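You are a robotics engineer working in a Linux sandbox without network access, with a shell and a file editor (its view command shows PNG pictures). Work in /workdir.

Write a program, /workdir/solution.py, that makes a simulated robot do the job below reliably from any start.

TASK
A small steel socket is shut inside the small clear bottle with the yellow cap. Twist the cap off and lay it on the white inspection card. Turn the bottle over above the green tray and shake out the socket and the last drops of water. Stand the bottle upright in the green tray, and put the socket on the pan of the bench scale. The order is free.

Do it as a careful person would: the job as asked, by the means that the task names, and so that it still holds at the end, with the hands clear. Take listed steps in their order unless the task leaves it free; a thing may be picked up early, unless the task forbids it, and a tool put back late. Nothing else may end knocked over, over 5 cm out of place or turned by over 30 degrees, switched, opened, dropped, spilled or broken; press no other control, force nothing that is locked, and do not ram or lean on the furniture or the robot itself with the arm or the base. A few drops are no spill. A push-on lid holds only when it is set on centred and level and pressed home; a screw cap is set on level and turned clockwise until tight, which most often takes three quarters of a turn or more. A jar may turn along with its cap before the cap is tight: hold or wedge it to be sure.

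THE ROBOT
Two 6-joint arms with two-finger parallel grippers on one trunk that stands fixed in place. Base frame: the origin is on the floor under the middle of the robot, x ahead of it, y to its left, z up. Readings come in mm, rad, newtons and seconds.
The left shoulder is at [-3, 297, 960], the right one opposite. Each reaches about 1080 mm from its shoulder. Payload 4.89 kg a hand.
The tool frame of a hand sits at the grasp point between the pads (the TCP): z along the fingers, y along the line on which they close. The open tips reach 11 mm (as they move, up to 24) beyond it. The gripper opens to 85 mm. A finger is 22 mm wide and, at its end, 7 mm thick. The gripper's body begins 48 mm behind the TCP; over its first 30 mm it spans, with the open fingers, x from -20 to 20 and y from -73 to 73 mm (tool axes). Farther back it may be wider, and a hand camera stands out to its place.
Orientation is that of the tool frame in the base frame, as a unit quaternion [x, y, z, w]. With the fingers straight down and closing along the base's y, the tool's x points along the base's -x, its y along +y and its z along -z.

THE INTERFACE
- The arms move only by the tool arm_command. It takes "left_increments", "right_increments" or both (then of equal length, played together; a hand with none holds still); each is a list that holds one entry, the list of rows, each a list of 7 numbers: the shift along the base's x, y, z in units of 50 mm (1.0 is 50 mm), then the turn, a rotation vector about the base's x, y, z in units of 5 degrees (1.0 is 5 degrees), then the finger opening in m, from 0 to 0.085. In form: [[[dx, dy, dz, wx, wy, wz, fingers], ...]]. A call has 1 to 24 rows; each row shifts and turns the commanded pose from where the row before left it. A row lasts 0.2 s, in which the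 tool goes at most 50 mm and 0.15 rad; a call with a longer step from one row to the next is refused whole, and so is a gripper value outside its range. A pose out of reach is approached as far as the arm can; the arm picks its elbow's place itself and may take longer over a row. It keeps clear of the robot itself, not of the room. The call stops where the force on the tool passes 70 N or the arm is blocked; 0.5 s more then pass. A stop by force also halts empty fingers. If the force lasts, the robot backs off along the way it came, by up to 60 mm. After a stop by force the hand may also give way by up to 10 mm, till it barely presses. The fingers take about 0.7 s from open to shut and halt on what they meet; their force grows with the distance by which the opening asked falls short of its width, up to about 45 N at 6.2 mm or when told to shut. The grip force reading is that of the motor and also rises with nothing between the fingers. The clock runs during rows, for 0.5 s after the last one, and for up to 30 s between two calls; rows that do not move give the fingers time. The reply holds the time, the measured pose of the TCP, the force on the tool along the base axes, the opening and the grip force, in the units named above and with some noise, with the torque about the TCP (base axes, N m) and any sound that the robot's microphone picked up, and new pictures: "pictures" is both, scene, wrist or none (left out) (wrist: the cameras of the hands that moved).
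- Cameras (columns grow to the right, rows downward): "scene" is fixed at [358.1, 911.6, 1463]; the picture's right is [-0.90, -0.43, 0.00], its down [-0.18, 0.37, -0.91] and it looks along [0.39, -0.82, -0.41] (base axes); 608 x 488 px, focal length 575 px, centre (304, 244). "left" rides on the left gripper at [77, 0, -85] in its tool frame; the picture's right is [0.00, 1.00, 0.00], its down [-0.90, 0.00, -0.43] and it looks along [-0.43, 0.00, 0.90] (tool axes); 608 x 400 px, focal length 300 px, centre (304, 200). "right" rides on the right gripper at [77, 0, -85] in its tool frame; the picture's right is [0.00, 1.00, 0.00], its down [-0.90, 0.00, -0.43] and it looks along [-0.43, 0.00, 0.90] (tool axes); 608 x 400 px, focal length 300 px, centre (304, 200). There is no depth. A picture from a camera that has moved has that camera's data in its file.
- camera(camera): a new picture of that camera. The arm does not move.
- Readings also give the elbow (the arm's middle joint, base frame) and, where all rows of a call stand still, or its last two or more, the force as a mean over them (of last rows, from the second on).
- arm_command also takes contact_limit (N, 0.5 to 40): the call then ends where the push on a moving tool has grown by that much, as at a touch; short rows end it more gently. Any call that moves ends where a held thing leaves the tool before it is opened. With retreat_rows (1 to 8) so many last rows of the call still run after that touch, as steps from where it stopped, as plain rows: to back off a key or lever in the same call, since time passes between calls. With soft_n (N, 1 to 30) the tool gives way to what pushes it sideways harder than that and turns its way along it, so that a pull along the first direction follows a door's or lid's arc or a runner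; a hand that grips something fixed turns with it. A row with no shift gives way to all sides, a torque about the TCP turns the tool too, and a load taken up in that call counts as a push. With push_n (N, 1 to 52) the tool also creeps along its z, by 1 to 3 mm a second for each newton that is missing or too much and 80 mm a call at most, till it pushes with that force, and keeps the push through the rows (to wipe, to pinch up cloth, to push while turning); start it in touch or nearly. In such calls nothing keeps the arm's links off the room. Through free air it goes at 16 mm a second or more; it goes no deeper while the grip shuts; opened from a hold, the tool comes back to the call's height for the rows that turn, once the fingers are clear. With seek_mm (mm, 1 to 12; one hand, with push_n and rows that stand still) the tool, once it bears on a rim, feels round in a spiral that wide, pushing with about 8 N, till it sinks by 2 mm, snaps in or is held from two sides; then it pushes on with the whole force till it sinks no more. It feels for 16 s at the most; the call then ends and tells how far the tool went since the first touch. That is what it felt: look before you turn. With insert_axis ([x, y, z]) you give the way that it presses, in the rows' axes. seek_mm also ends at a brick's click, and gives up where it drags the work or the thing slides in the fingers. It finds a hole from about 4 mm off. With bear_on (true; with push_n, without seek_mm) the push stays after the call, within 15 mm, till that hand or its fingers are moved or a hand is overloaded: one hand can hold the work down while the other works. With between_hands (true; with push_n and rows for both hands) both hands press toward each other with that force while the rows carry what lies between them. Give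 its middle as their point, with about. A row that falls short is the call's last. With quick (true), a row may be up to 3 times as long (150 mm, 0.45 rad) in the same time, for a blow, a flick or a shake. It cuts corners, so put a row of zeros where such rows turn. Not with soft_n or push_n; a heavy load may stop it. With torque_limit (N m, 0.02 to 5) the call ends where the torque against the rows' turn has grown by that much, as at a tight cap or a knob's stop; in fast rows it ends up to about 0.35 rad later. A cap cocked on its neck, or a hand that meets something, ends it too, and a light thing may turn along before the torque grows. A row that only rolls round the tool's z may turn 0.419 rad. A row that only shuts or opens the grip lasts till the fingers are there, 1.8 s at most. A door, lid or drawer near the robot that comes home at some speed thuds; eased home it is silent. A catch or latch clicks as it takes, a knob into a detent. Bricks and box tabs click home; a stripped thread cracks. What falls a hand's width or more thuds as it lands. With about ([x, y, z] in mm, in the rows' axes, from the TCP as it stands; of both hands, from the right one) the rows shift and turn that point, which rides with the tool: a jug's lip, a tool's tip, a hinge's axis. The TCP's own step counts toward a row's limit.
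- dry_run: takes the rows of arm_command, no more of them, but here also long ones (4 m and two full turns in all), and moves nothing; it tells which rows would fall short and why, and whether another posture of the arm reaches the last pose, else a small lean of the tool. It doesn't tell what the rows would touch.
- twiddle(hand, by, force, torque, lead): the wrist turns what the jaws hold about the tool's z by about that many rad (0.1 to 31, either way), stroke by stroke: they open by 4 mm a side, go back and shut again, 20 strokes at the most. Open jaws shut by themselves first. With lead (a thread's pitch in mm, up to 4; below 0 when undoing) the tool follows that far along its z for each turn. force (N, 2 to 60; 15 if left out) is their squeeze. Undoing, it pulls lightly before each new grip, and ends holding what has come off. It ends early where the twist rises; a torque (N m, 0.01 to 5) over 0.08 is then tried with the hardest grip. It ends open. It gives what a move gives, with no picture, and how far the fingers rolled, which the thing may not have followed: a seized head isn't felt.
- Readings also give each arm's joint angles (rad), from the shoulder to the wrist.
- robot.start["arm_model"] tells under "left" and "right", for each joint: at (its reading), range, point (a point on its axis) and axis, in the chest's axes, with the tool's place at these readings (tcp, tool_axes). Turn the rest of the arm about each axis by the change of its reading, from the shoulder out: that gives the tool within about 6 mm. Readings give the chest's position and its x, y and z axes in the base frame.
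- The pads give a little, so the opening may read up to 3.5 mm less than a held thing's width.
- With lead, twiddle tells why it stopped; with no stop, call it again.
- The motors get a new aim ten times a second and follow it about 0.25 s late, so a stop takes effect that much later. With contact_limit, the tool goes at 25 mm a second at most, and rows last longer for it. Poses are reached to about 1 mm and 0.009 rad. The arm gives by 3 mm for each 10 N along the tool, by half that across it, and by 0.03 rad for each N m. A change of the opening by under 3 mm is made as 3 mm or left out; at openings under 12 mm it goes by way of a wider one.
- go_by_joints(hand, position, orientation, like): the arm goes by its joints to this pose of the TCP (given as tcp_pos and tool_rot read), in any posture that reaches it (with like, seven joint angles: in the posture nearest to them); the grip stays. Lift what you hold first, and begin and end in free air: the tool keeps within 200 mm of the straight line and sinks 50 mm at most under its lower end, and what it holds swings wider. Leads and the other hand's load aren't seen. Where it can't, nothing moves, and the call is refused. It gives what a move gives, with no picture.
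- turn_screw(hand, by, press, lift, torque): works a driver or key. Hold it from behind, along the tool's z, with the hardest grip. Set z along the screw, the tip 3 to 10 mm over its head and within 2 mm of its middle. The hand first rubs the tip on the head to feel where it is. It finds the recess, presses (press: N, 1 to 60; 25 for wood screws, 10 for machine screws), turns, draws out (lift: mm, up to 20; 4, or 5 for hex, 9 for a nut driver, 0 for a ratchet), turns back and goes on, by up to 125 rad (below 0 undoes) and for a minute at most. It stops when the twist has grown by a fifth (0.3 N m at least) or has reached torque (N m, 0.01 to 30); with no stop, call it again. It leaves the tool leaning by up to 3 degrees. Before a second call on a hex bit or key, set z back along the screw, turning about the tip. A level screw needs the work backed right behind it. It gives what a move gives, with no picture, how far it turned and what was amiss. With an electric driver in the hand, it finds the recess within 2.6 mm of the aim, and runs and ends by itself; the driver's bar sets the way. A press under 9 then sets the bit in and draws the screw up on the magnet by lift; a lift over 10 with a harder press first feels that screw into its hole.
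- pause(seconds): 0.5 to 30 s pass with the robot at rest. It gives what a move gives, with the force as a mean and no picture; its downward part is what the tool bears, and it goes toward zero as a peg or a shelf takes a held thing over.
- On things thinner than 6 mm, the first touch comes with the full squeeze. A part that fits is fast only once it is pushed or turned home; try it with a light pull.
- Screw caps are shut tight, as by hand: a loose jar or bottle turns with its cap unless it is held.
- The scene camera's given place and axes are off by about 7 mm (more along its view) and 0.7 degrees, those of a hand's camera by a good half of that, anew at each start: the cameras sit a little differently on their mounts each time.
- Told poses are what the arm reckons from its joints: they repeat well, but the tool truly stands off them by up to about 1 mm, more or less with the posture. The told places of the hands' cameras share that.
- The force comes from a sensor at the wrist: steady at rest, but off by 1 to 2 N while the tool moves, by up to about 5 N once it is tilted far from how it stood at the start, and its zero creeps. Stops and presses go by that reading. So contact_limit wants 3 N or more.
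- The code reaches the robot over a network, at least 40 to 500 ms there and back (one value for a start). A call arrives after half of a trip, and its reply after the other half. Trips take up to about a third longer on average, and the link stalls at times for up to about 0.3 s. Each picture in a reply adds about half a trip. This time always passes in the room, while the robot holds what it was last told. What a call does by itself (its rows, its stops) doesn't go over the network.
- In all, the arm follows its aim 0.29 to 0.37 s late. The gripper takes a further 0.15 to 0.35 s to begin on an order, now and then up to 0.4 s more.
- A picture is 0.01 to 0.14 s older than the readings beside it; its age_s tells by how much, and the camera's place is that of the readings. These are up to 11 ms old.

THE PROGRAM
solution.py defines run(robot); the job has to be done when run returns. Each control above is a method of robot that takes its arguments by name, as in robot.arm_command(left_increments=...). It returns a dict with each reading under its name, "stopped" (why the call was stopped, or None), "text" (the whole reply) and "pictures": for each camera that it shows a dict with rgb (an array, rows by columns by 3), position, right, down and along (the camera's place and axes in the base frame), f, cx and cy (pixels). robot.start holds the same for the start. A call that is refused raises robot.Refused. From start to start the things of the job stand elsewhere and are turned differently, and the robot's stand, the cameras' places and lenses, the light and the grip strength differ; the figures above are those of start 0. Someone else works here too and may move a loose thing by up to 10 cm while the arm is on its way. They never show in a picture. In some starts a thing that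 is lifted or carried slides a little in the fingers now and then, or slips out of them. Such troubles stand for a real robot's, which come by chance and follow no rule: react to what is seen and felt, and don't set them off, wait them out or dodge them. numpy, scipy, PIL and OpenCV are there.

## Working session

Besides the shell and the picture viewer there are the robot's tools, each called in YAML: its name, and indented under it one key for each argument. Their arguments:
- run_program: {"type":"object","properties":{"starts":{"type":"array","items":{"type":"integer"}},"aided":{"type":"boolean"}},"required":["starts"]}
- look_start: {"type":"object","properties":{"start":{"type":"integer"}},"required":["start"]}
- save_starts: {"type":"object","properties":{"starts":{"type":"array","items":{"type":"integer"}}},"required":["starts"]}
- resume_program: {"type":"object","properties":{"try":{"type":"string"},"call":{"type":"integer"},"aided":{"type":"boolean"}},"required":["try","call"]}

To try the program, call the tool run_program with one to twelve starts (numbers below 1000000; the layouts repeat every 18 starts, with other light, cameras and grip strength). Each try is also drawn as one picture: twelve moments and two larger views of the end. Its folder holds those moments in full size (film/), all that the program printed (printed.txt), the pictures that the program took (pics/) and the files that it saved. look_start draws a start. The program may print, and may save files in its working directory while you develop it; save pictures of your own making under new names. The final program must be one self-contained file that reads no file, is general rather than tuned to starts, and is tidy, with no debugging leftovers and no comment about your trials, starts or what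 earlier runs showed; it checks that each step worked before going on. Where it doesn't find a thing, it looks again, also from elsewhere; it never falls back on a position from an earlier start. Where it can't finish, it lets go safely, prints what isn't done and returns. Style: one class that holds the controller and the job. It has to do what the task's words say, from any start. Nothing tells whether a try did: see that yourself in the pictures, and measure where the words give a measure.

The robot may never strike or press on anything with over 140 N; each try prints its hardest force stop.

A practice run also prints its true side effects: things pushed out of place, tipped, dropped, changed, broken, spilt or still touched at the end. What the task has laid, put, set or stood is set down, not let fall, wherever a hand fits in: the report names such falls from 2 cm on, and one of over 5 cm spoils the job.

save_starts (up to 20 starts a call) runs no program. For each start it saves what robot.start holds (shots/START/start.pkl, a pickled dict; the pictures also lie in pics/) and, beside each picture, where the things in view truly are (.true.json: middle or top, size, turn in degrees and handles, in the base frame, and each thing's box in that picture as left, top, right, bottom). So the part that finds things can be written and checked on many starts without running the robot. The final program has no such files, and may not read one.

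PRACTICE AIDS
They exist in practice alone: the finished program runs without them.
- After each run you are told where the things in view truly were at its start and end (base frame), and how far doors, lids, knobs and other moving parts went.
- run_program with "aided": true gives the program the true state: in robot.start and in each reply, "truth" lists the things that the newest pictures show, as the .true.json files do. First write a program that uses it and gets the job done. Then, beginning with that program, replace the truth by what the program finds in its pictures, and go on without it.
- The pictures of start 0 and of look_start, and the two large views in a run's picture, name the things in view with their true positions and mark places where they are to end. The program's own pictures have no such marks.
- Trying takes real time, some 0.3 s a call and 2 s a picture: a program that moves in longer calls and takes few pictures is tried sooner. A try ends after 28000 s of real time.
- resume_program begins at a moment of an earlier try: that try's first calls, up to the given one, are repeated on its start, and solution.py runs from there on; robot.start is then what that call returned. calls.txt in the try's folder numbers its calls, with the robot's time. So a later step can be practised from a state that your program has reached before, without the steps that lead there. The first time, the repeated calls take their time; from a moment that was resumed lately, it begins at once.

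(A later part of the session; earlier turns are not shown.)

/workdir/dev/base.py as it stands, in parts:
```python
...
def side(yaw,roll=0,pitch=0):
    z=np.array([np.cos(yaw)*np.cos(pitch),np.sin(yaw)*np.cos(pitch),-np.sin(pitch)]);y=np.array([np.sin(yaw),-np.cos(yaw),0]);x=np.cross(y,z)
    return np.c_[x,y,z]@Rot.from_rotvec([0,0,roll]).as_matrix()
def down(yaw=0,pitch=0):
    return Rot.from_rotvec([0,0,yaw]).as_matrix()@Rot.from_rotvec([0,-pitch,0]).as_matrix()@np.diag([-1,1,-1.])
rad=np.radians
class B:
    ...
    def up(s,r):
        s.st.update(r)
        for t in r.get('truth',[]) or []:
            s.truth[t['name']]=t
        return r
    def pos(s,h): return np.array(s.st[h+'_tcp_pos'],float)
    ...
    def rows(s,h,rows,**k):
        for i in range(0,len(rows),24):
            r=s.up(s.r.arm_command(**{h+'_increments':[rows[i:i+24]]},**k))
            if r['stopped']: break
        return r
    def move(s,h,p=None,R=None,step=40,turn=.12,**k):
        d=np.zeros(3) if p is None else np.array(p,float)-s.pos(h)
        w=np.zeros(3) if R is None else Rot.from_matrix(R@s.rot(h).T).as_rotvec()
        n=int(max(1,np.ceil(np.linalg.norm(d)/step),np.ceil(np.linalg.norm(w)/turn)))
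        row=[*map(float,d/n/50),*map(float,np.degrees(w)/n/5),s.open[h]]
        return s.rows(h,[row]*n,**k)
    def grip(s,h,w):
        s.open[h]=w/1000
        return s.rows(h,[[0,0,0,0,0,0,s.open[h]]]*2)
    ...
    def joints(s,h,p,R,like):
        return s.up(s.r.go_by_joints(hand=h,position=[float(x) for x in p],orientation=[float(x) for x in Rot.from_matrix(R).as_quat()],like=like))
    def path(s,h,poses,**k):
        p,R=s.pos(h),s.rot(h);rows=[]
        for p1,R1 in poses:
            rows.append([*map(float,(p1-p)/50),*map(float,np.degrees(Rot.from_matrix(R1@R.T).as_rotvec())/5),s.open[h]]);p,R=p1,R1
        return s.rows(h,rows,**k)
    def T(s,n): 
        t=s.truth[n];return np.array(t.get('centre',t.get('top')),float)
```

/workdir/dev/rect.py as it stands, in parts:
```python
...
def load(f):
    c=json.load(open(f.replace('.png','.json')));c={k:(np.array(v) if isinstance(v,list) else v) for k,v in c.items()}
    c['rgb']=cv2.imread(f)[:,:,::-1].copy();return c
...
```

View /tmp/m.png

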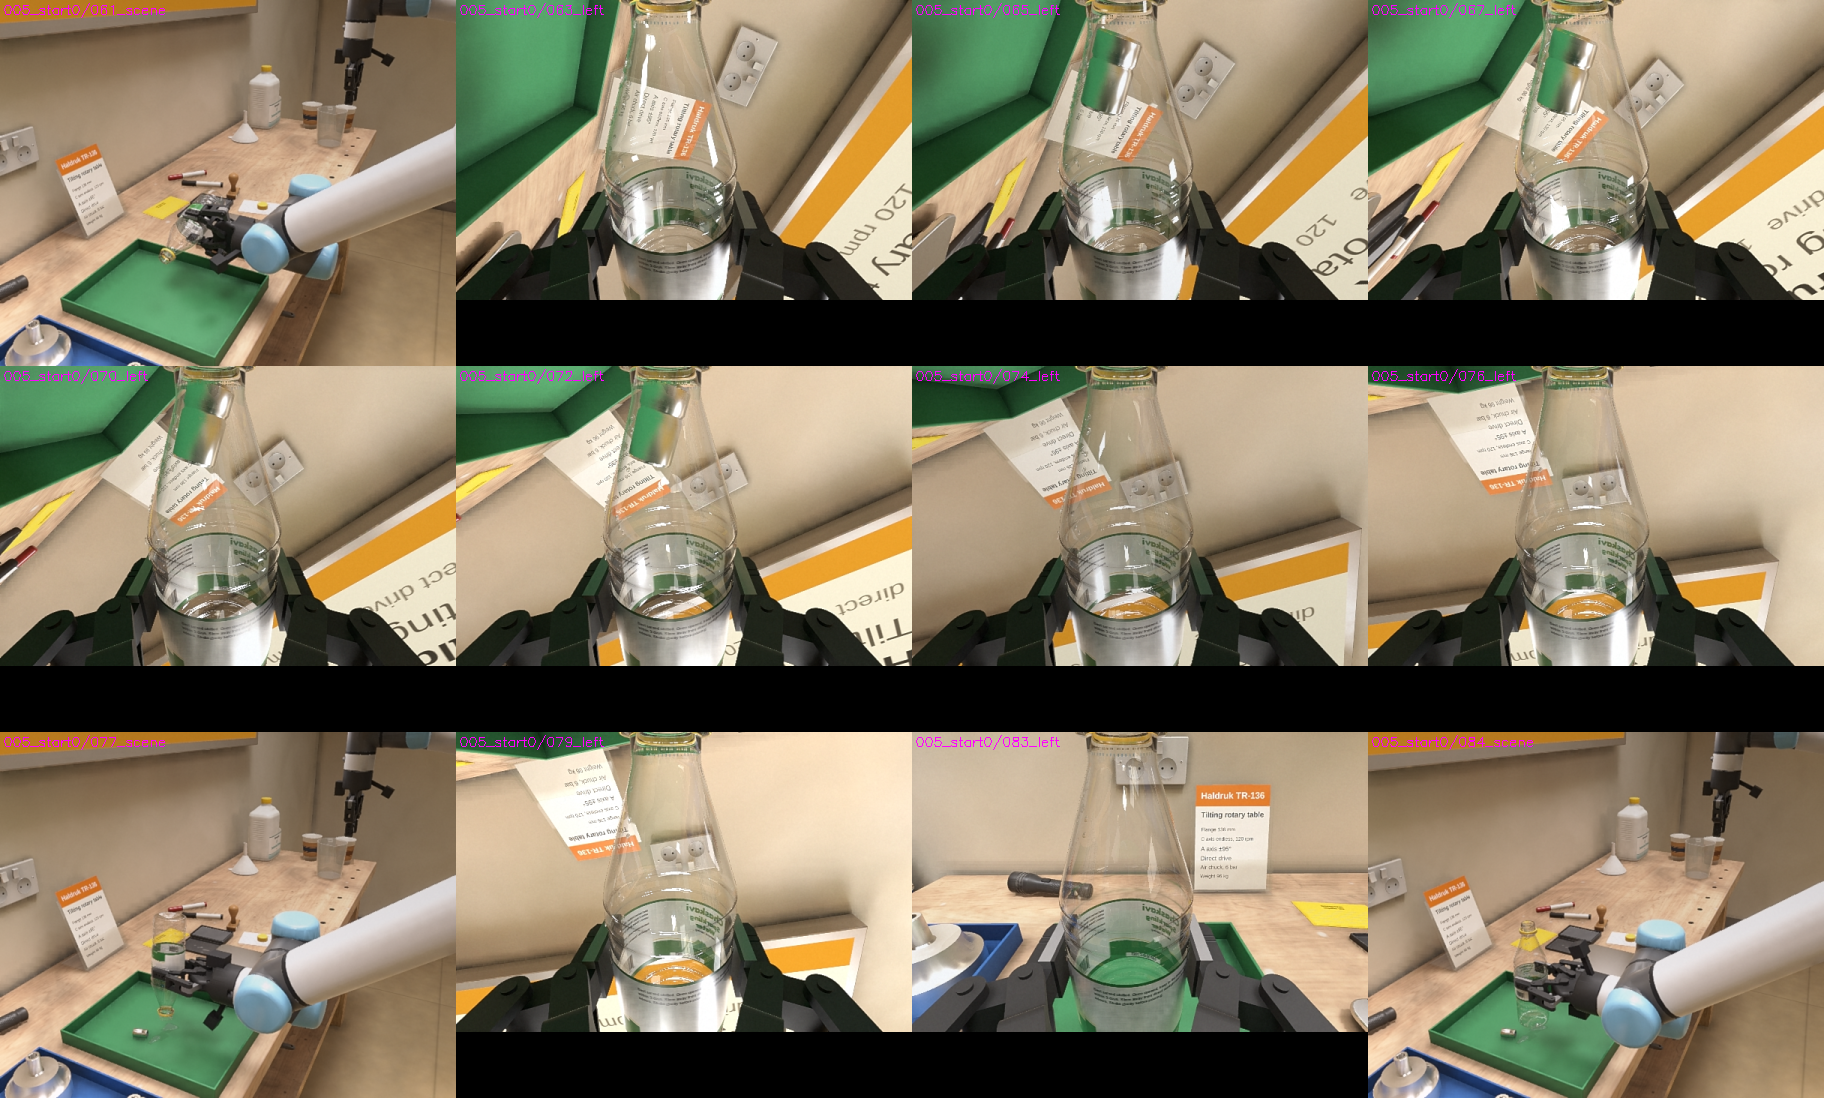

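```bash
cd /workdir; cat > dev/e5.py <<'E'
LOG=[]
def run(robot):
    b=B(robot)
    try: job(b,robot)
    finally: pickle.dump(LOG,open('log.pkl','wb'))
def job(b,robot):
    seen={}
    def look(c,tag):
        p=b.look(c);tr=b.st.get('truth',[])
        LOG.append(dict(tag=tag,cam=c,pic=dict(p,rgb=cv2.imencode('.png',p['rgb'])[1]),truth=tr,st={k:v for k,v in b.st.items() if k not in('pictures','truth','text','arm_model')}))
        for t in tr:
            n=t['name']
            if n in('water bottle','card','green finished parts tray','10 mm socket','bench scale pan','lid'):
                x=np.array(t.get('centre',t.get('top')))
                if n in seen and np.linalg.norm(x-seen[n])>3: print('   ',tag,'moved',n,seen[n],x,t.get('tilt'))
                seen[n]=x
    def chk(tag,h):
        print(tag,h,b.st['time'],b.pos(h),'w',b.st[h+'_grip_width'],b.st[h+'_grip_force'],'F',b.st[h+'_wrist_force'],(b.st['stopped'] or '')[:90])
        t=b.st['text'].split('chest axes')[-1].split('\n')[1:]
        if t: print('     ',t)
    look('scene','start');look('left','start');look('right','start')
    b.move('left',[600,300,1250],down());look('left','survey')
    b.move('right',[600,-300,1250],down());look('right','survey')
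    for z in(1190,1150):
        bx=b.T('water bottle');b.move('right',[bx[0],bx[1],z],down());look('right','cap%d'%z)
    bx=b.T('water bottle');b.move('right',[bx[0],bx[1],1135],down());look('right','cap1135')
    b.grip('right',50)
    b.move('right',[bx[0],bx[1],1108],step=10);look('right','cap1108');b.grip('right',0);chk('capgrip','right')
    d=bx[:2]-[60,420];L=np.linalg.norm(d);yaw=np.arctan2(d[1],d[0]);R=side(yaw)
    if L>1035:
        b.move('right',b.pos('right')+[0,0,8],step=5);b.move('right',b.pos('right')-np.r_[d/L*(L-1020),0],step=10);chk('shift','right');look('right','shifted')
    r=b.joints('left',[600,50,1220],R,[.5,.3,0,1.5,.3,-1.3,0])
    p=b.pos('right')-[0,0,123]
    b.move('left',p-R[:,2]*200+[0,0,60],R);look('left','appr200')
    b.move('left',p-R[:,2]*100,R);look('left','appr100')
    b.move('left',p-R[:,2]*3,R,step=20)
    b.grip('left',0);chk('body','left');look('left','held')
    for i in range(3):
        r=b.up(robot.twiddle(hand='right',by=-8,force=40,torque=2,lead=-3));chk('tw','right')
        if r['right_grip_width']<33: break
    b.open['right']=0
    b.move('right',b.pos('right')+[0,0,35],step=10);chk('capup','right');look('right','capup')
    b.move('right',None,down())
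    b.move('left',b.pos('left')+[0,0,32],step=10);chk('lift','left')
    tray=b.T('green finished parts tray inside')
    b.move('left',[690,-60,1025],side(rad(-35)),step=25);chk('carry','left');look('left','carry')
    b.move('left',[tray[0]-50,tray[1]-20,1025],side(0),step=25);chk('carry','left');look('left','carry2');look('scene','carry2')
    card=b.T('card')
    b.move('right',[card[0]+20,card[1],1080]);chk('card','right');look('right','card1080');card=b.T('card')
    b.move('right',[card[0],card[1],970]);chk('card','right');look('right','card970');card=b.T('card')
    b.move('right',[card[0],card[1],920]);chk('card','right')
    b.move('right',[card[0],card[1],897],step=1,contact_limit=3);chk('touch','right')
    b.grip('right',50);b.move('right',b.pos('right')+[0,0,150],step=30);look('right','capdown');print(b.truth['lid'])
    b.grip('right',85)
    b.move('right',[620,-80,1250],down(rad(70),rad(25)));look('right','watch');look('scene','watch')
    tray=b.T('green finished parts tray inside')
    def pose(a):
        R=side(0,-rad(a));h=np.interp(a,[0,60,90,120,135,150,180],[141,135,122,122,126,134,146])
        p=tray+[-45,-10,0]-R@[108,0,3];p[2]=tray[2]+h
        return p,R
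    b.move('left',*pose(0),step=25)
    b.path('left',[pose(a) for a in range(5,101,5)]);chk('100','left')
    b.path('left',[pose(a) for a in range(104,173,4)]);chk('172','left');look('left','inv');look('right','inv')
    b.rows('left',[[0,0,d,0,0,0,0] for d in [.8,-.8]*4],quick=True);chk('shake','left');look('left','shaken')
    b.path('left',[pose(a) for a in range(168,-1,-7)]);chk('up','left');look('left','upright');look('right','upright');look('scene','upright')
    s=b.T('10 mm socket');print('socket',b.truth['10 mm socket'],'off',s-tray-[-45,-10,0],b.truth['water bottle'])
    ty=rad(b.truth['green finished parts tray inside']['yaw']);Rt=Rot.from_rotvec([0,0,ty]).as_matrix()
    spot=max([tray+Rt@[i*110,j*65,0] for i in(-1,1) for j in(-1,1)],key=lambda q:np.linalg.norm((q-s)[:2]))
    b.move('left',spot+[0,0,141],step=25);b.move('left',spot+[0,0,118],step=10);chk('over','left')
    b.move('left',spot+[0,0,94],step=1,contact_limit=4);chk('stand','left')
    b.grip('left',85);b.move('left',b.pos('left')-[90,0,0],step=20);look('left','stood');look('right','stood');print(b.truth['water bottle'])
    b.move('right',[560,-300,1250],down())
    b.move('left',[560,300,1250])
    b.joints('left',[560,300,1270],down(),[0,.1,0,1.2,1.3,1.57,0])
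    b.move('left',[tray[0]-120,tray[1],1200],down());look('left','tray')
    s=b.T('10 mm socket');print(b.truth['10 mm socket'])
    b.move('left',[s[0],s[1],1140],down());look('left','sock1140')
    b.move('left',[s[0],s[1],1000],down());look('left','sock1000')
    print(b.truth['10 mm socket'])
    b.move('left',[s[0],s[1],960],down());look('left','sock960')
    b.move('left',[s[0],s[1],1140],down())
    pan=b.T('bench scale pan')
    b.move('left',[pan[0]-40,pan[1],1140],down());look('left','pan1140')
    b.move('left',[pan[0],pan[1],1020],down());look('left','pan1020')
    b.move('left',[560,200,1250],down());look('scene','end')
E
cat dev/base.py dev/e5.py > solution.py
```

```text
(no output)
```

run_program:
  starts: [1,2,3,5,9,11]
  aided: true

```text
start 1: the program ran to its end; ended at 170 s after 85 calls; force stops 0; side effects: none; picture: runs/006_start1/film.png
truly, at the start (base frame, mm): water bottle middle [720.0, -370.0, 986.0], turned 0.0 degrees; card top [737.0, -244.0, 882.0], turned -55.0 degrees; green finished parts tray middle [798.0, 296.0, 896.0], turned 168.0 degrees; green finished parts tray inside top [798.0, 296.0, 884.0], turned 168.0 degrees; 10 mm socket middle [720.0, -370.0, 898.0], turned 0.0 degrees; bench scale pan top [738.0, 40.0, 898.0], turned -90.0 degrees; lid middle [720.0, -370.0, 1090.0], turned 0.0 degrees; bench scale tare button middle [634.0, -15.0, 899.0], slid to -0.0 (shut 0.0, open 2.0); bench scale middle [720.0, 40.0, 889.0], turned -90.0 degrees; inspection card middle [737.0, -244.0, 881.0], turned -141.0 degrees
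truly, at the end (base frame, mm): water bottle middle [897.0, 209.0, 990.0], turned 50.0 degrees; card top [737.0, -244.0, 882.0], turned -55.0 degrees; green finished parts tray middle [798.0, 296.0, 896.0], turned 168.0 degrees; green finished parts tray inside top [798.0, 296.0, 884.0], turned 168.0 degrees; 10 mm socket middle [658.0, 354.0, 892.0], turned -103.0 degrees; bench scale pan top [738.0, 40.0, 898.0], turned -90.0 degrees; lid middle [737.0, -244.0, 889.0], turned -180.0 degrees; inspection card middle [737.0, -244.0, 881.0], turned -141.0 degrees; bench scale tare button middle [634.0, -15.0, 899.0], slid to -0.0 (shut 0.0, open 2.0); bench scale middle [720.0, 40.0, 889.0], turned -90.0 degrees
truly, parts that move: bench scale tare button slides from 0 (shut) to 2 (open) mm: -0 at the start, -0 to -0 on the way, -0 at the end
1080 moved lid [ 719. -369. 1134.] [ 755. -245. 1063.] 0
card right 83.7 [ 737.2 -243.1  970. ] w 31.1 48.5 F [1.0, -0.5, -0.2] 
    card970 moved lid [ 755. -245. 1063.] [ 736. -243.  952.] 0
card right 85.7 [ 737.2 -244.2  919.6] w 31.1 49.0 F [0.0, -0.4, -0.9] 
touch right 89.7 [ 737.2 -244.2  906.7] w 31.1 49.3 F [0.8, -0.7, 0.7] stopped in row 16 (right hand): the force on the tool changed by as much as was asked; the
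      ["stopped in row 16 (right hand): the force on the tool changed by as much as was asked; the commanded pose now lies on the row's line, as far along as the tool got"]
    capdown moved lid [ 736. -243.  952.] [ 737. -244.  889.] 0
{'name': 'lid', 'centre': [737.0, -244.0, 889.0], 'size': [32.0, 32.0, 13.0], 'yaw': -180.0, 'tilt': 0, 'foot_top_z': [882.0, 895.0]}
100 left 106.6 [ 749.6  179.7 1005.4] w 58.8 48.0 F [0.5, 0.1, -4.1] 
172 left 111.2 [ 750.   270.9 1026.9] w 58.8 47.7 F [0.9, 0.5, -3.9] 
    inv moved water bottle [ 752.  276. 1027.] [ 755.  271. 1025.] 172
    inv moved 10 mm socket [753. 276. 938.] [658. 354. 892.] 90
shake left 114.9 [ 750.2  270.7 1027.4] w 58.8 48.4 F [1.1, 0.4, -3.7] 
up left 122.4 [ 749.6  285.8 1024. ] w 58.8 47.6 F [1.0, -0.2, -4.0] 
    upright moved water bottle [ 754.  271. 1025.] [ 754.  286. 1027.] 0
socket {'name': '10 mm socket', 'centre': [658.0, 354.0, 892.0], 'size': [18.0, 18.0, 28.0], 'yaw': -103.0, 'tilt': 90, 'foot_top_z': [881.0, 904.0]} off [-95.  68.   8.] {'name': 'water bottle', 'centre': [754.0, 286.0, 1027.0], 'size': [64.0, 64.0, 213.0], 'yaw': 50.0, 'tilt': 0, 'foot_top_z': [920.0, 1133.0]}
over left 128.1 [ 891.9  209.2 1001.9] w 58.8 47.9 F [0.6, 1.1, -3.4] 
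stand left 132.5 [892.  209.5 988.4] w 58.8 47.7 F [1.1, 0.6, -2.5] stopped in row 18 (left hand): the force on the tool changed by as much as was asked; the 
      ["stopped in row 18 (left hand): the force on the tool changed by as much as was asked; the commanded pose now lies on the row's line, as far along as the tool got"]
    stood moved water bottle [ 754.  286. 1027.] [897. 209. 990.] 0
{'name': 'water bottle', 'centre': [897.0, 209.0, 990.0], 'size': [64.0, 64.0, 213.0], 'yaw': 50.0, 'tilt': 0, 'foot_top_z': [884.0, 1097.0]}
{'name': '10 mm socket', 'centre': [658.0, 354.0, 892.0], 'size': [18.0, 18.0, 28.0], 'yaw': -103.0, 'tilt': 90, 'foot_top_z': [881.0, 904.0]}
{'name': '10 mm socket', 'centre': [658.0, 354.0, 892.0], 'size': [18.0, 18.0, 28.0], 'yaw': -103.0, 'tilt': 90, 'foot_top_z': [881.0, 904.0]}

start 2: the program ran to its end; ended at 162 s after 85 calls; force stops 0; side effects: none; picture: runs/006_start2/film.png
truly, at the start (base frame, mm): water bottle middle [720.0, -370.0, 986.0], turned 0.0 degrees; card top [714.0, -225.0, 882.0], turned -114.0 degrees; green finished parts tray middle [770.0, 320.0, 896.0], turned 0.0 degrees; green finished parts tray inside top [770.0, 320.0, 884.0], turned 0.0 degrees; 10 mm socket middle [720.0, -370.0, 898.0], turned 0.0 degrees; bench scale pan top [738.0, 40.0, 898.0], turned -90.0 degrees; lid middle [720.0, -370.0, 1090.0], turned 0.0 degrees
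truly, at the end (base frame, mm): water bottle middle [887.0, 255.0, 990.0], turned 49.0 degrees; card top [714.0, -225.0, 882.0], turned -114.0 degrees; green finished parts tray middle [770.0, 320.0, 896.0], turned 0.0 degrees; green finished parts tray inside top [770.0, 320.0, 884.0], turned 0.0 degrees; 10 mm socket middle [723.0, 355.0, 892.0], turned 46.0 degrees; bench scale pan top [738.0, 40.0, 898.0], turned -90.0 degrees; lid middle [714.0, -226.0, 889.0], turned -180.0 degrees; inspection card middle [714.0, -225.0, 881.0], turned 160.0 degrees; bench scale tare button middle [634.0, -15.0, 899.0], slid to -0.0 (shut 0.0, open 2.0); bench scale middle [720.0, 40.0, 889.0], turned -90.0 degrees
truly, parts that move: bench scale tare button slides from 0 (shut) to 2 (open) mm: -0 at the start, -0 to -0 on the way, -0 at the end; second socket switch turns from -7 (shut) to 7 (open) degrees: 7 at the start, 7 to 7 on the way, 7 at the end; socket switch turns from -7 (shut) to 7 (open) degrees: -7 at the start, -7 to -7 on the way, -7 at the end
7] 
    card1080 moved lid [ 722. -370. 1134.] [ 734. -226. 1063.] 1
card right 80.5 [ 714.1 -225.3  969.7] w 31.2 37.5 F [-0.2, 0.0, -0.3] 
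    card970 moved lid [ 734. -226. 1063.] [ 714. -226.  952.] 1
card right 82.4 [ 714.2 -224.7  920.2] w 31.2 37.9 F [0.2, 0.2, -0.1] 
touch right 86.5 [ 714.3 -225.   906.8] w 31.2 37.9 F [0.2, 0.3, 0.7] stopped in row 16 (right hand): the force on the tool changed by as much as was asked; the
      ["stopped in row 16 (right hand): the force on the tool changed by as much as was asked; the commanded pose now lies on the row's line, as far along as the tool got"]
    capdown moved lid [ 714. -226.  952.] [ 714. -226.  889.] 0
{'name': 'lid', 'centre': [714.0, -226.0, 889.0], 'size': [32.0, 32.0, 13.0], 'yaw': -180.0, 'tilt': 0, 'foot_top_z': [882.0, 895.0]}
100 left 102.9 [ 721.6  203.4 1006.2] w 59.2 37.1 F [-0.8, 2.0, 1.2] 
172 left 107.5 [ 722.5  294.5 1026.6] w 59.2 36.2 F [-1.1, 1.8, 0.8] 
    inv moved water bottle [ 725.  300. 1025.] [ 727.  295. 1025.] 172
    inv moved 10 mm socket [726. 300. 936.] [723. 355. 892.] 90
shake left 111.1 [ 722.4  294.6 1026.8] w 59.2 36.8 F [-0.6, 2.1, 1.0] 
up left 118.6 [ 721.2  309.8 1024. ] w 59.2 36.4 F [-1.0, 2.1, 1.3] 
    upright moved water bottle [ 727.  295. 1024.] [ 726.  310. 1025.] 1
socket {'name': '10 mm socket', 'centre': [723.0, 355.0, 892.0], 'size': [18.0, 18.0, 28.0], 'yaw': 46.0, 'tilt': 90, 'foot_top_z': [879.0, 904.0]} off [-2. 45.  8.] {'name': 'water bottle', 'centre': [726.0, 310.0, 1025.0], 'size': [64.0, 64.0, 213.0], 'yaw': 50.0, 'tilt': 1, 'foot_top_z': [918.0, 1132.0]}
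over left 124.1 [ 880.9  255.2 1002.3] w 59.2 36.5 F [-1.1, 2.2, 1.2] 
stand left 128.2 [880.8 255.2 990.3] w 59.2 36.4 F [-0.7, 1.9, 2.5] stopped in row 16 (left hand): the force on the tool changed by as much as was asked; the 
      ["stopped in row 16 (left hand): the force on the tool changed by as much as was asked; the commanded pose now lies on the row's line, as far along as the tool got"]
    stood moved water bottle [ 726.  310. 1025.] [887. 255. 990.] 0
{'name': 'water bottle', 'centre': [887.0, 255.0, 990.0], 'size': [64.0, 64.0, 213.0], 'yaw': 49.0, 'tilt': 0, 'foot_top_z': [884.0, 1097.0]}
{'name': '10 mm socket', 'centre': [723.0, 355.0, 892.0], 'size': [18.0, 18.0, 28.0], 'yaw': 46.0, 'tilt': 90, 'foot_top_z': [879.0, 904.0]}
{'name': '10 mm socket', 'centre': [723.0, 355.0, 892.0], 'size': [18.0, 18.0, 28.0], 'yaw': 46.0, 'tilt': 90, 'foot_top_z': [879.0, 904.0]}

start 3: the program ran to its end; ended at 148 s after 85 calls; force stops 0; side effects: none; picture: runs/006_start3/film.png
truly, at the start (base frame, mm): water bottle middle [720.0, -370.0, 986.0], turned 0.0 degrees; card top [649.0, -217.0, 882.0], turned -97.0 degrees; green finished parts tray middle [737.0, 288.0, 896.0], turned 178.0 degrees; green finished parts tray inside top [737.0, 288.0, 884.0], turned 178.0 degrees; 10 mm socket middle [720.0, -370.0, 898.0], turned 0.0 degrees; bench scale pan top [738.0, 40.0, 898.0], turned -90.0 degrees; lid middle [720.0, -370.0, 1090.0], turned 0.0 degrees; inspection card middle [649.0, -217.0, 881.0], turned 178.0 degrees
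truly, at the end (base frame, mm): water bottle middle [849.0, 219.0, 990.0], turned 49.0 degrees; card top [649.0, -217.0, 882.0], turned -96.0 degrees; green finished parts tray middle [737.0, 288.0, 896.0], turned 178.0 degrees; green finished parts tray inside top [737.0, 288.0, 884.0], turned 178.0 degrees; 10 mm socket middle [708.0, 332.0, 893.0], turned 179.0 degrees; bench scale pan top [738.0, 40.0, 898.0], turned -90.0 degrees; lid middle [649.0, -217.0, 889.0], turned -180.0 degrees; inspection card middle [649.0, -217.0, 881.0], turned 178.0 degrees; bench scale tare button middle [634.0, -15.0, 899.0], slid to -0.0 (shut 0.0, open 2.0); bench scale middle [720.0, 40.0, 889.0], turned -90.0 degrees
truly, parts that move: bench scale tare button slides from 0 (shut) to 2 (open) mm: -0 at the start, -0 to -0 on the way, -0 at the end
.5] 
    card1080 moved lid [ 719. -370. 1134.] [ 669. -217. 1062.] 0
card right 74.5 [ 648.5 -217.4  970. ] w 31.3 41.2 F [-0.1, -0.2, 0.1] 
    card970 moved lid [ 669. -217. 1062.] [ 648. -217.  951.] 0
card right 76.1 [ 649.1 -216.7  920.6] w 31.3 40.8 F [0.1, 0.1, 0.6] 
touch right 80.1 [ 649.2 -216.6  907.2] w 31.3 41.3 F [0.6, 0.0, 0.4] stopped in row 16 (right hand): the force on the tool changed by as much as was asked; the
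      ["stopped in row 16 (right hand): the force on the tool changed by as much as was asked; the commanded pose now lies on the row's line, as far along as the tool got"]
    capdown moved lid [ 648. -217.  951.] [ 649. -217.  889.] 0
{'name': 'lid', 'centre': [649.0, -217.0, 889.0], 'size': [32.0, 32.0, 13.0], 'yaw': -180.0, 'tilt': 0, 'foot_top_z': [882.0, 895.0]}
100 left 95.2 [ 689.5  172.2 1005.5] w 59.1 39.7 F [4.4, 0.0, -1.5] 
172 left 99.6 [ 688.7  262.1 1026.8] w 59.1 39.9 F [3.3, 0.3, -2.1] 
    inv moved water bottle [ 689.  269. 1025.] [ 691.  263. 1026.] 172
    inv moved 10 mm socket [689. 269. 937.] [708. 332. 893.] 96
shake left 102.6 [ 688.5  262.  1026.8] w 59.1 39.8 F [3.8, 0.0, -1.3] 
up left 109.5 [ 689.2  278.4 1024.6] w 59.1 40.0 F [3.6, 0.2, -0.9] 
    upright moved water bottle [ 692.  263. 1026.] [ 692.  279. 1025.] 0
socket {'name': '10 mm socket', 'centre': [708.0, 332.0, 893.0], 'size': [18.0, 18.0, 28.0], 'yaw': 179.0, 'tilt': 96, 'foot_top_z': [883.0, 903.0]} off [16. 54.  9.] {'name': 'water bottle', 'centre': [692.0, 279.0, 1025.0], 'size': [64.0, 64.0, 213.0], 'yaw': 49.0, 'tilt': 0, 'foot_top_z': [919.0, 1132.0]}
over left 114.0 [ 845.1  219.3 1001.4] w 59.1 39.4 F [3.2, 0.2, -0.7] 
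stand left 118.0 [845.3 219.2 989.6] w 59.1 39.5 F [3.9, 0.4, 0.0] stopped in row 16 (left hand): the force on the tool changed by as much as was asked; the 
      ["stopped in row 16 (left hand): the force on the tool changed by as much as was asked; the commanded pose now lies on the row's line, as far along as the tool got"]
    stood moved water bottle [ 692.  279. 1025.] [849. 219. 990.] 0
{'name': 'water bottle', 'centre': [849.0, 219.0, 990.0], 'size': [64.0, 64.0, 213.0], 'yaw': 49.0, 'tilt': 0, 'foot_top_z': [884.0, 1097.0]}
{'name': '10 mm socket', 'centre': [708.0, 332.0, 893.0], 'size': [18.0, 18.0, 28.0], 'yaw': 179.0, 'tilt': 96, 'foot_top_z': [883.0, 903.0]}
{'name': '10 mm socket', 'centre': [708.0, 332.0, 893.0], 'size': [18.0, 18.0, 28.0], 'yaw': 179.0, 'tilt': 96, 'foot_top_z': [883.0, 903.0]}

start 5: the program ran to its end; ended at 136 s after 85 calls; force stops 0; side effects: none; picture: runs/006_start5/film.png
truly, at the start (base frame, mm): water bottle middle [720.0, -370.0, 986.0], turned 0.0 degrees; card top [605.0, -386.0, 882.0], turned 9.0 degrees; green finished parts tray middle [753.0, 287.0, 896.0], turned 178.0 degrees; green finished parts tray inside top [753.0, 287.0, 884.0], turned 178.0 degrees; 10 mm socket middle [720.0, -370.0, 898.0], turned 0.0 degrees; bench scale pan top [738.0, 40.0, 898.0], turned -90.0 degrees; lid middle [720.0, -370.0, 1090.0], turned 0.0 degrees; inspection card middle [605.0, -386.0, 881.0], turned -77.0 degrees
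truly, at the end (base frame, mm): water bottle middle [859.0, 218.0, 990.0], turned 45.0 degrees; card top [605.0, -386.0, 882.0], turned 9.0 degrees; green finished parts tray middle [753.0, 287.0, 896.0], turned 178.0 degrees; green finished parts tray inside top [753.0, 287.0, 884.0], turned 178.0 degrees; 10 mm socket middle [699.0, 335.0, 892.0], turned 141.0 degrees; bench scale pan top [738.0, 40.0, 898.0], turned -90.0 degrees; lid middle [606.0, -387.0, 889.0], turned 180.0 degrees; inspection card middle [605.0, -386.0, 881.0], turned -77.0 degrees; bench scale tare button middle [634.0, -15.0, 899.0], slid to -0.0 (shut 0.0, open 2.0); bench scale middle [720.0, 40.0, 889.0], turned -90.0 degrees
truly, parts that move: bench scale tare button slides from 0 (shut) to 2 (open) mm: -0 at the start, -0 to -0 on the way, -0 at the end
, 0.1] 
    card1080 moved lid [ 721. -371. 1134.] [ 625. -387. 1062.] 1
card right 69.5 [ 604.9 -385.4  970.8] w 31.2 42.8 F [0.6, 0.5, 0.6] 
    card970 moved lid [ 625. -387. 1062.] [ 605. -386.  953.] 1
card right 70.7 [ 605.2 -385.9  919.4] w 31.2 42.9 F [0.2, 0.6, 0.3] 
touch right 74.4 [ 605.4 -386.1  906.7] w 31.2 43.1 F [-0.4, 0.3, 1.1] stopped in row 16 (right hand): the force on the tool changed by as much as was asked; the
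      ["stopped in row 16 (right hand): the force on the tool changed by as much as was asked; the commanded pose now lies on the row's line, as far along as the tool got"]
    capdown moved lid [ 605. -386.  953.] [ 606. -387.  889.] 0
{'name': 'lid', 'centre': [606.0, -387.0, 889.0], 'size': [32.0, 32.0, 13.0], 'yaw': 180.0, 'tilt': 0, 'foot_top_z': [882.0, 895.0]}
100 left 88.3 [ 704.9  170.9 1005.4] w 58.1 38.5 F [-1.1, 1.0, 4.2] 
172 left 92.7 [ 704.9  262.3 1026.6] w 58.1 39.1 F [-0.7, 0.8, 4.1] 
    inv moved water bottle [ 701.  267. 1021.] [ 701.  262. 1030.] 171
    inv moved 10 mm socket [704. 266. 932.] [699. 335. 892.] 90
shake left 95.2 [ 704.6  261.8 1026.8] w 58.1 38.2 F [-0.9, 1.1, 4.5] 
up left 101.9 [ 705.3  277.3 1025.6] w 58.1 38.8 F [-1.2, 0.8, 4.0] 
    upright moved water bottle [ 701.  262. 1031.] [ 702.  278. 1021.] 3
socket {'name': '10 mm socket', 'centre': [699.0, 335.0, 892.0], 'size': [18.0, 18.0, 28.0], 'yaw': 141.0, 'tilt': 90, 'foot_top_z': [879.0, 904.0]} off [-9. 58.  8.] {'name': 'water bottle', 'centre': [701.0, 277.0, 1021.0], 'size': [64.0, 64.0, 213.0], 'yaw': 45.0, 'tilt': 3, 'foot_top_z': [912.0, 1129.0]}
over left 105.9 [ 860.7  218.2 1002. ] w 58.1 38.1 F [-1.3, 1.4, 4.4] 
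stand left 108.0 [860.8 218.3 997.9] w 58.1 38.4 F [-1.1, 0.7, 5.6] stopped in row 8 (left hand): the force on the tool changed by as much as was asked; the c
      ["stopped in row 8 (left hand): the force on the tool changed by as much as was asked; the commanded pose now lies on the row's line, as far along as the tool got"]
    stood moved water bottle [ 701.  277. 1021.] [859. 218. 990.] 0
{'name': 'water bottle', 'centre': [859.0, 218.0, 990.0], 'size': [64.0, 64.0, 213.0], 'yaw': 45.0, 'tilt': 0, 'foot_top_z': [884.0, 1097.0]}
{'name': '10 mm socket', 'centre': [699.0, 335.0, 892.0], 'size': [18.0, 18.0, 28.0], 'yaw': 141.0, 'tilt': 90, 'foot_top_z': [879.0, 904.0]}
{'name': '10 mm socket', 'centre': [699.0, 335.0, 892.0], 'size': [18.0, 18.0, 28.0], 'yaw': 141.0, 'tilt': 90, 'foot_top_z': [879.0, 904.0]}

start 9: the program ran to its end; ended at 152 s after 88 calls; force stops 0; side effects: none; picture: runs/006_start9/film.png
truly, at the start (base frame, mm): water bottle middle [720.0, -420.0, 986.0], turned 0.0 degrees; card top [650.0, -290.0, 882.0], turned -46.0 degrees; green finished parts tray middle [770.0, 270.0, 896.0], turned 0.0 degrees; green finished parts tray inside top [770.0, 270.0, 884.0], turned 0.0 degrees; 10 mm socket middle [720.0, -420.0, 898.0], turned 0.0 degrees; bench scale pan top [738.0, -10.0, 898.0], turned -90.0 degrees; lid middle [720.0, -420.0, 1090.0], turned 0.0 degrees
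truly, at the end (base frame, mm): water bottle middle [886.0, 205.0, 990.0], turned 52.0 degrees; card top [650.0, -290.0, 882.0], turned -46.0 degrees; green finished parts tray middle [770.0, 270.0, 896.0], turned 0.0 degrees; green finished parts tray inside top [770.0, 270.0, 884.0], turned 0.0 degrees; 10 mm socket middle [728.0, 290.0, 892.0], turned -110.0 degrees; bench scale pan top [738.0, -10.0, 898.0], turned -90.0 degrees; lid middle [651.0, -291.0, 889.0], turned -180.0 degrees; inspection card middle [650.0, -290.0, 881.0], turned -132.0 degrees; bench scale tare button middle [634.0, -65.0, 899.0], slid to -0.0 (shut 0.0, open 2.0); bench scale middle [720.0, -10.0, 889.0], turned -90.0 degrees
truly, parts that move: bench scale tare button slides from 0 (shut) to 2 (open) mm: -0 at the start, -0 to -0 on the way, -0 at the end; second socket switch turns from -7 (shut) to 7 (open) degrees: 7 at the start, 7 to 7 on the way, 7 at the end; socket switch turns from -7 (shut) to 7 (open) degrees: -7 at the start, -7 to -7 on the way, -7 at the end
card1080 moved lid [ 691. -382. 1142.] [ 670. -290. 1062.] 1
card right 78.4 [ 649.7 -289.   970.8] w 31.2 38.6 F [-0.2, -0.3, 0.0] 
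    card970 moved lid [ 670. -290. 1062.] [ 650. -289.  953.] 1
card right 79.9 [ 650.5 -290.6  919.8] w 31.2 38.4 F [-0.1, 0.4, -0.3] 
touch right 83.8 [ 650.2 -290.9  906.4] w 31.2 39.0 F [0.1, -0.2, 0.6] stopped in row 16 (right hand): the force on the tool changed by as much as was asked; the
      ["stopped in row 16 (right hand): the force on the tool changed by as much as was asked; the commanded pose now lies on the row's line, as far along as the tool got"]
    capdown moved lid [ 650. -289.  953.] [ 651. -291.  889.] 0
{'name': 'lid', 'centre': [651.0, -291.0, 889.0], 'size': [32.0, 32.0, 13.0], 'yaw': -180.0, 'tilt': 0, 'foot_top_z': [882.0, 895.0]}
100 left 99.0 [ 722.4  153.8 1005.8] w 59.6 38.8 F [-2.3, 4.9, -0.1] 
172 left 103.4 [ 721.8  245.  1026.2] w 59.6 37.8 F [-1.5, 4.5, 0.2] 
    inv moved water bottle [ 724.  250. 1026.] [ 726.  246. 1024.] 172
    inv moved 10 mm socket [725. 249. 938.] [728. 290. 892.] 90
shake left 106.5 [ 721.5  244.8 1027.2] w 59.6 38.5 F [-2.1, 4.9, 0.4] 
up left 113.4 [ 722.1  260.1 1024.1] w 59.6 37.6 F [-2.5, 4.3, 0.6] 
    upright moved water bottle [ 726.  246. 1024.] [ 726.  260. 1026.] 1
socket {'name': '10 mm socket', 'centre': [728.0, 290.0, 892.0], 'size': [18.0, 18.0, 28.0], 'yaw': -110.0, 'tilt': 90, 'foot_top_z': [879.0, 904.0]} off [ 3. 30.  8.] {'name': 'water bottle', 'centre': [726.0, 260.0, 1026.0], 'size': [64.0, 64.0, 213.0], 'yaw': 52.0, 'tilt': 1, 'foot_top_z': [919.0, 1133.0]}
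over left 118.0 [ 880.5  204.6 1001.6] w 59.6 38.2 F [-2.0, 4.7, 0.8] 
stand left 122.1 [880.5 204.5 989.3] w 59.6 38.4 F [-1.8, 4.6, 1.5] stopped in row 17 (left hand): the force on the tool changed by as much as was asked; the 
      ["stopped in row 17 (left hand): the force on the tool changed by as much as was asked; the commanded pose now lies on the row's line, as far along as the tool got"]
    stood moved water bottle [ 726.  260. 1026.] [886. 205. 990.] 0
{'name': 'water bottle', 'centre': [886.0, 205.0, 990.0], 'size': [64.0, 64.0, 213.0], 'yaw': 52.0, 'tilt': 0, 'foot_top_z': [884.0, 1097.0]}
{'name': '10 mm socket', 'centre': [728.0, 290.0, 892.0], 'size': [18.0, 18.0, 28.0], 'yaw': -110.0, 'tilt': 90, 'foot_top_z': [879.0, 904.0]}
{'name': '10 mm socket', 'centre': [728.0, 290.0, 892.0], 'size': [18.0, 18.0, 28.0], 'yaw': -110.0, 'tilt': 90, 'foot_top_z': [879.0, 904.0]}

start 11: the program ran to its end; ended at 158 s after 88 calls; force stops 0; side effects: none; picture: runs/006_start11/film.png
truly, at the start (base frame, mm): water bottle middle [770.0, -370.0, 986.0], turned 0.0 degrees; card top [662.0, -382.0, 882.0], turned 3.0 degrees; green finished parts tray middle [780.0, 300.0, 896.0], turned -170.0 degrees; green finished parts tray inside top [780.0, 300.0, 884.0], turned -170.0 degrees; 10 mm socket middle [770.0, -370.0, 898.0], turned 0.0 degrees; bench scale pan top [788.0, 40.0, 898.0], turned -90.0 degrees
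truly, at the end (base frame, mm): water bottle middle [906.0, 256.0, 990.0], turned 47.0 degrees; card top [662.0, -382.0, 882.0], turned 2.0 degrees; green finished parts tray middle [780.0, 300.0, 896.0], turned -170.0 degrees; green finished parts tray inside top [780.0, 300.0, 884.0], turned -170.0 degrees; 10 mm socket middle [715.0, 335.0, 892.0], turned 86.0 degrees; bench scale pan top [788.0, 40.0, 898.0], turned -90.0 degrees; lid middle [663.0, -382.0, 889.0], turned -180.0 degrees; inspection card middle [662.0, -382.0, 881.0], turned -84.0 degrees; bench scale tare button middle [684.0, -15.0, 899.0], slid to -0.0 (shut 0.0, open 2.0); bench scale middle [770.0, 40.0, 889.0], turned -90.0 degrees
truly, parts that move: bench scale tare button slides from 0 (shut) to 2 (open) mm: -0 at the start, -0 to -0 on the way, -0 at the end; right workbench drawer slides from 0 (shut) to 385 (open) mm: 0 at the start, 0 to 0 on the way, 0 at the end; left workbench drawer slides from 0 (shut) to 385 (open) mm: 0 at the start, 0 to 0 on the way, 0 at the end; second socket switch turns from -7 (shut) to 7 (open) degrees: 7 at the start, 7 to 7 on the way, 7 at the end; socket switch turns from -7 (shut) to 7 (open) degrees: -7 at the start, -7 to -7 on the way, -7 at the end
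ght 83.8 [ 662.  -381.1  970.9] w 31.3 52.8 F [-0.2, 0.1, 0.5] 
    card970 moved lid [ 682. -382. 1062.] [ 662. -381.  953.] 1
card right 85.2 [ 662.  -382.9  919.6] w 31.3 52.4 F [-0.6, -0.3, 0.6] 
touch right 89.0 [ 662.  -382.6  907. ] w 31.3 52.9 F [-0.3, 0.3, 0.5] stopped in row 16 (right hand): the force on the tool changed by as much as was asked; the
      ["stopped in row 16 (right hand): the force on the tool changed by as much as was asked; the commanded pose now lies on the row's line, as far along as the tool got"]
    capdown moved lid [ 662. -381.  953.] [ 663. -382.  889.] 0
{'name': 'lid', 'centre': [663.0, -382.0, 889.0], 'size': [32.0, 32.0, 13.0], 'yaw': -180.0, 'tilt': 0, 'foot_top_z': [882.0, 895.0]}
100 left 104.1 [ 732.1  184.  1006. ] w 58.3 48.1 F [-1.0, 1.0, -1.3] 
172 left 108.5 [ 732.1  274.1 1027. ] w 58.3 48.6 F [-0.9, 0.8, -1.1] 
    inv moved water bottle [ 734.  281. 1026.] [ 737.  275. 1025.] 172
    inv moved 10 mm socket [735. 280. 938.] [738. 287. 944.] 7
shake left 111.5 [ 731.1  274.2 1026.8] w 58.3 48.3 F [-1.5, 1.3, -1.5] 
up left 118.4 [ 732.7  290.  1025.2] w 58.3 48.6 F [-1.4, 1.1, -0.6] 
    upright moved water bottle [ 736.  275. 1025.] [ 738.  290. 1027.] 0
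    upright moved 10 mm socket [737. 287. 944.] [715. 335. 892.] 90
socket {'name': '10 mm socket', 'centre': [715.0, 335.0, 892.0], 'size': [18.0, 18.0, 28.0], 'yaw': 86.0, 'tilt': 90, 'foot_top_z': [879.0, 904.0]} off [-20.  45.   8.] {'name': 'water bottle', 'centre': [738.0, 290.0, 1027.0], 'size': [64.0, 64.0, 213.0], 'yaw': 47.0, 'tilt': 0, 'foot_top_z': [920.0, 1134.0]}
over left 122.9 [ 899.3  255.1 1001.5] w 58.3 48.4 F [-1.2, 1.6, -0.3] 
stand left 127.0 [899.8 255.4 988.5] w 58.3 48.5 F [-0.6, 0.9, 0.4] stopped in row 17 (left hand): the force on the tool changed by as much as was asked; the 
      ["stopped in row 17 (left hand): the force on the tool changed by as much as was asked; the commanded pose now lies on the row's line, as far along as the tool got"]
    stood moved water bottle [ 738.  290. 1027.] [906. 256. 990.] 0
{'name': 'water bottle', 'centre': [906.0, 256.0, 990.0], 'size': [64.0, 64.0, 213.0], 'yaw': 47.0, 'tilt': 0, 'foot_top_z': [884.0, 1097.0]}
{'name': '10 mm socket', 'centre': [715.0, 335.0, 892.0], 'size': [18.0, 18.0, 28.0], 'yaw': 86.0, 'tilt': 90, 'foot_top_z': [879.0, 904.0]}
{'name': '10 mm socket', 'centre': [715.0, 335.0, 892.0], 'size': [18.0, 18.0, 28.0], 'yaw': 86.0, 'tilt': 90, 'foot_top_z': [879.0, 904.0]}
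```

```bash
cd /workdir; for s in 1 2 3 5 9 11; do echo == $s; grep -E "^tw|fingers rolled|^body|^shift|^capgrip" runs/006_start$s/printed.txt | cut -c1-170; done; echo; grep -E "moved water|^carry|^lift" runs/006_start5/printed.txt | cut -c1-150; python3 - <<'E'
import pickle
for s in (5,):
    L=pickle.load(open(f'/workdir/runs/006_start{s}/log.pkl','rb'))
    for e in L:
        for t in e['truth']:
            if t['name']=='water bottle': print(e['tag'],t['centre'],t['tilt'],t['foot_top_z'],e['st']['left_tcp_pos'],e['st']['left_grip_width'])
E
```

```text
== 1
capgrip right 19.9 [ 719.6 -369.8 1107.7] w 31.1 49.0 F [0.3, -0.1, 0.1] 
body left 34.9 [ 717.7 -367.   984.3] w 58.8 48.5 F [0.7, 1.5, -4.9] 
tw right 59.6 [ 719.4 -369.4 1116.6] w 31.1 48.9 F [0.6, -0.6, -0.6] it has come off its thread and is still held
      ['fingers rolled: -5.585', 'strokes: 3', 'stopped: it has come off its thread and is still held']
== 2
capgrip right 20.4 [ 719.9 -369.5 1108.4] w 31.2 37.8 F [0.0, 0.1, 0.4] 
body left 34.0 [ 717.7 -366.9  986.6] w 59.2 36.6 F [-0.6, 3.0, 0.3] 
tw right 58.2 [ 721.4 -370.2 1117.1] w 31.2 37.4 F [0.2, 0.4, -0.5] it has come off its thread and is still held
      ['fingers rolled: -5.585', 'strokes: 3', 'stopped: it has come off its thread and is still held']
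== 3
capgrip right 17.8 [ 719.5 -370.5 1108.3] w 31.3 41.2 F [0.3, 0.1, 1.1] 
body left 30.8 [ 718.  -368.6  985.5] w 59.1 39.6 F [2.4, -2.6, 2.9] 
tw right 54.6 [ 719.5 -370.2 1116.9] w 31.3 40.8 F [-0.1, -0.3, -0.3] it has come off its thread and is still held
      ['fingers rolled: -5.585', 'strokes: 3', 'stopped: it has come off its thread and is still held']
== 5
capgrip right 14.8 [ 720.3 -369.9 1108.2] w 31.2 42.8 F [0.1, 0.3, 0.2] 
body left 26.8 [ 718.2 -367.9  985.1] w 59.3 42.6 F [-2.4, 3.2, 4.4] 
tw right 51.0 [ 721.  -370.3 1116.9] w 31.2 42.9 F [-0.1, 0.6, -0.5] it has come off its thread and is still held
      ['fingers rolled: -5.585', 'strokes: 3', 'stopped: it has come off its thread and is still held']
== 9
capgrip right 17.6 [ 719.8 -419.6 1108.4] w 31.2 38.4 F [-0.2, -0.1, 0.5] 
shift right 20.6 [ 690.2 -381.8 1116.1] w 31.2 38.9 F [0.1, -0.5, -0.6] 
body left 34.0 [ 688.6 -379.7  992.9] w 59.6 38.0 F [-2.4, 4.1, 1.4] 
tw right 58.5 [ 690.6 -382.2 1124.8] w 31.2 38.9 F [0.3, 0.0, -0.5] it has come off its thread and is still held
      ['fingers rolled: -5.585', 'strokes: 3', 'stopped: it has come off its thread and is still held']
== 11
capgrip right 22.4 [ 769.8 -369.7 1108.6] w 31.3 53.0 F [-0.5, -0.1, 0.6] 
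shift right 25.3 [ 742.2 -338.4 1116.8] w 31.3 52.8 F [-0.7, -0.7, -0.6] 
body left 40.1 [ 739.9 -335.5  992.3] w 58.3 49.1 F [-4.3, 2.6, -0.7] 
tw right 64.2 [ 743.1 -338.5 1125.6] w 31.3 53.2 F [0.2, -0.1, -0.6] it has come off its thread and is still held
      ['fingers rolled: -5.76', 'strokes: 3', 'stopped: it has come off its thread and is still held']

lift left 59.1 [ 718.6 -367.7 1018.1] w 59.3 42.3 F [-0.1, 0.6, 2.6] 
carry left 62.4 [ 689.7  -59.8 1025. ] w 58.5 39.8 F [0.1, 0.7, 3.7] 
    carry moved water bottle [ 721. -371.  988.] [ 692.  -62. 1026.] 1
carry left 66.1 [ 702.6  266.8 1024.2] w 58.1 39.0 F [-1.0, 0.3, 3.9] 
    carry2 moved water bottle [ 692.  -62. 1026.] [ 701.  267. 1021.] 2
    inv moved water bottle [ 701.  267. 1021.] [ 701.  262. 1030.] 171
    upright moved water bottle [ 701.  262. 1031.] [ 702.  278. 1021.] 3
    stood moved water bottle [ 701.  277. 1021.] [859. 218. 990.] 0
start [720.0, -370.0, 986.0] 0 [880.0, 1093.0] [380.1, 78.2, 1303.9] 85.0
start [720.0, -370.0, 986.0] 0 [880.0, 1093.0] [380.1, 78.2, 1303.9] 85.0
start [720.0, -370.0, 986.0] 0 [880.0, 1093.0] [380.1, 78.2, 1303.9] 85.0
survey [720.0, -370.0, 986.0] 0 [880.0, 1093.0] [599.6, 300.0, 1251.0] 85.0
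survey [720.0, -370.0, 986.0] 0 [880.0, 1093.0] [599.7, 300.3, 1250.8] 85.0
cap1190 [720.0, -370.0, 986.0] 0 [880.0, 1093.0] [599.9, 300.2, 1250.7] 85.0
cap1150 [720.0, -370.0, 986.0] 0 [880.0, 1093.0] [599.8, 300.1, 1250.6] 85.0
cap1135 [720.0, -370.0, 986.0] 0 [880.0, 1093.0] [599.9, 300.2, 1250.6] 85.0
cap1108 [720.0, -370.0, 986.0] 0 [880.0, 1093.0] [599.9, 300.1, 1250.6] 85.0
appr200 [720.0, -370.0, 987.0] 0 [880.0, 1093.0] [591.8, -215.8, 1045.7] 85.0
appr100 [720.0, -370.0, 987.0] 1 [880.0, 1093.0] [655.9, -293.4, 984.9] 85.0
held [721.0, -371.0, 987.0] 0 [880.0, 1093.0] [718.2, -367.9, 985.1] 59.3
capup [721.0, -371.0, 988.0] 0 [881.0, 1094.0] [718.9, -367.9, 986.0] 59.3
carry [692.0, -62.0, 1026.0] 1 [919.0, 1133.0] [689.7, -59.8, 1025.0] 58.5
carry2 [701.0, 267.0, 1021.0] 2 [913.0, 1129.0] [702.6, 266.8, 1024.2] 58.1
carry2 [701.0, 267.0, 1021.0] 2 [913.0, 1129.0] [702.6, 266.8, 1024.2] 58.1
card1080 [701.0, 267.0, 1021.0] 2 [913.0, 1129.0] [702.7, 266.4, 1024.1] 58.1
card970 [701.0, 267.0, 1021.0] 2 [913.0, 1129.0] [702.7, 266.6, 1024.1] 58.1
capdown [701.0, 267.0, 1021.0] 2 [913.0, 1129.0] [702.7, 266.6, 1024.1] 58.1
watch [701.0, 267.0, 1021.0] 2 [913.0, 1129.0] [702.7, 266.7, 1024.1] 58.1
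watch [701.0, 267.0, 1021.0] 2 [913.0, 1129.0] [702.7, 266.7, 1024.1] 58.1
inv [701.0, 262.0, 1030.0] 171 [919.0, 1142.0] [704.9, 262.3, 1026.6] 58.1
inv [701.0, 262.0, 1030.0] 171 [919.0, 1142.0] [704.9, 262.3, 1026.6] 58.1
shaken [701.0, 262.0, 1031.0] 171 [919.0, 1142.0] [704.6, 261.8, 1026.8] 58.1
upright [702.0, 278.0, 1021.0] 3 [912.0, 1129.0] [705.3, 277.3, 1025.6] 58.1
upright [701.0, 277.0, 1021.0] 3 [912.0, 1129.0] [705.3, 277.3, 1025.6] 58.1
upright [701.0, 277.0, 1021.0] 3 [912.0, 1129.0] [705.3, 277.3, 1025.6] 58.1
stood [859.0, 218.0, 990.0] 0 [884.0, 1097.0] [770.8, 218.2, 998.0] 84.6
stood [859.0, 218.0, 990.0] 0 [884.0, 1097.0] [770.8, 218.2, 998.0] 84.6
tray [859.0, 218.0, 990.0] 0 [884.0, 1097.0] [632.5, 286.5, 1200.1] 84.6
sock1140 [859.0, 218.0, 990.0] 0 [884.0, 1097.0] [699.4, 335.7, 1140.0] 84.6
sock1000 [859.0, 218.0, 990.0] 0 [884.0, 1097.0] [699.4, 335.1, 1000.1] 84.6
sock960 [859.0, 218.0, 990.0] 0 [884.0, 1097.0] [698.6, 335.1, 959.6] 84.6
pan1140 [859.0, 218.0, 990.0] 0 [884.0, 1097.0] [698.2, 39.3, 1139.6] 84.6
pan1020 [859.0, 218.0, 990.0] 0 [884.0, 1097.0] [737.5, 40.0, 1020.1] 84.6
end [859.0, 218.0, 990.0] 0 [884.0, 1097.0] [560.7, 200.3, 1250.0] 84.6
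```

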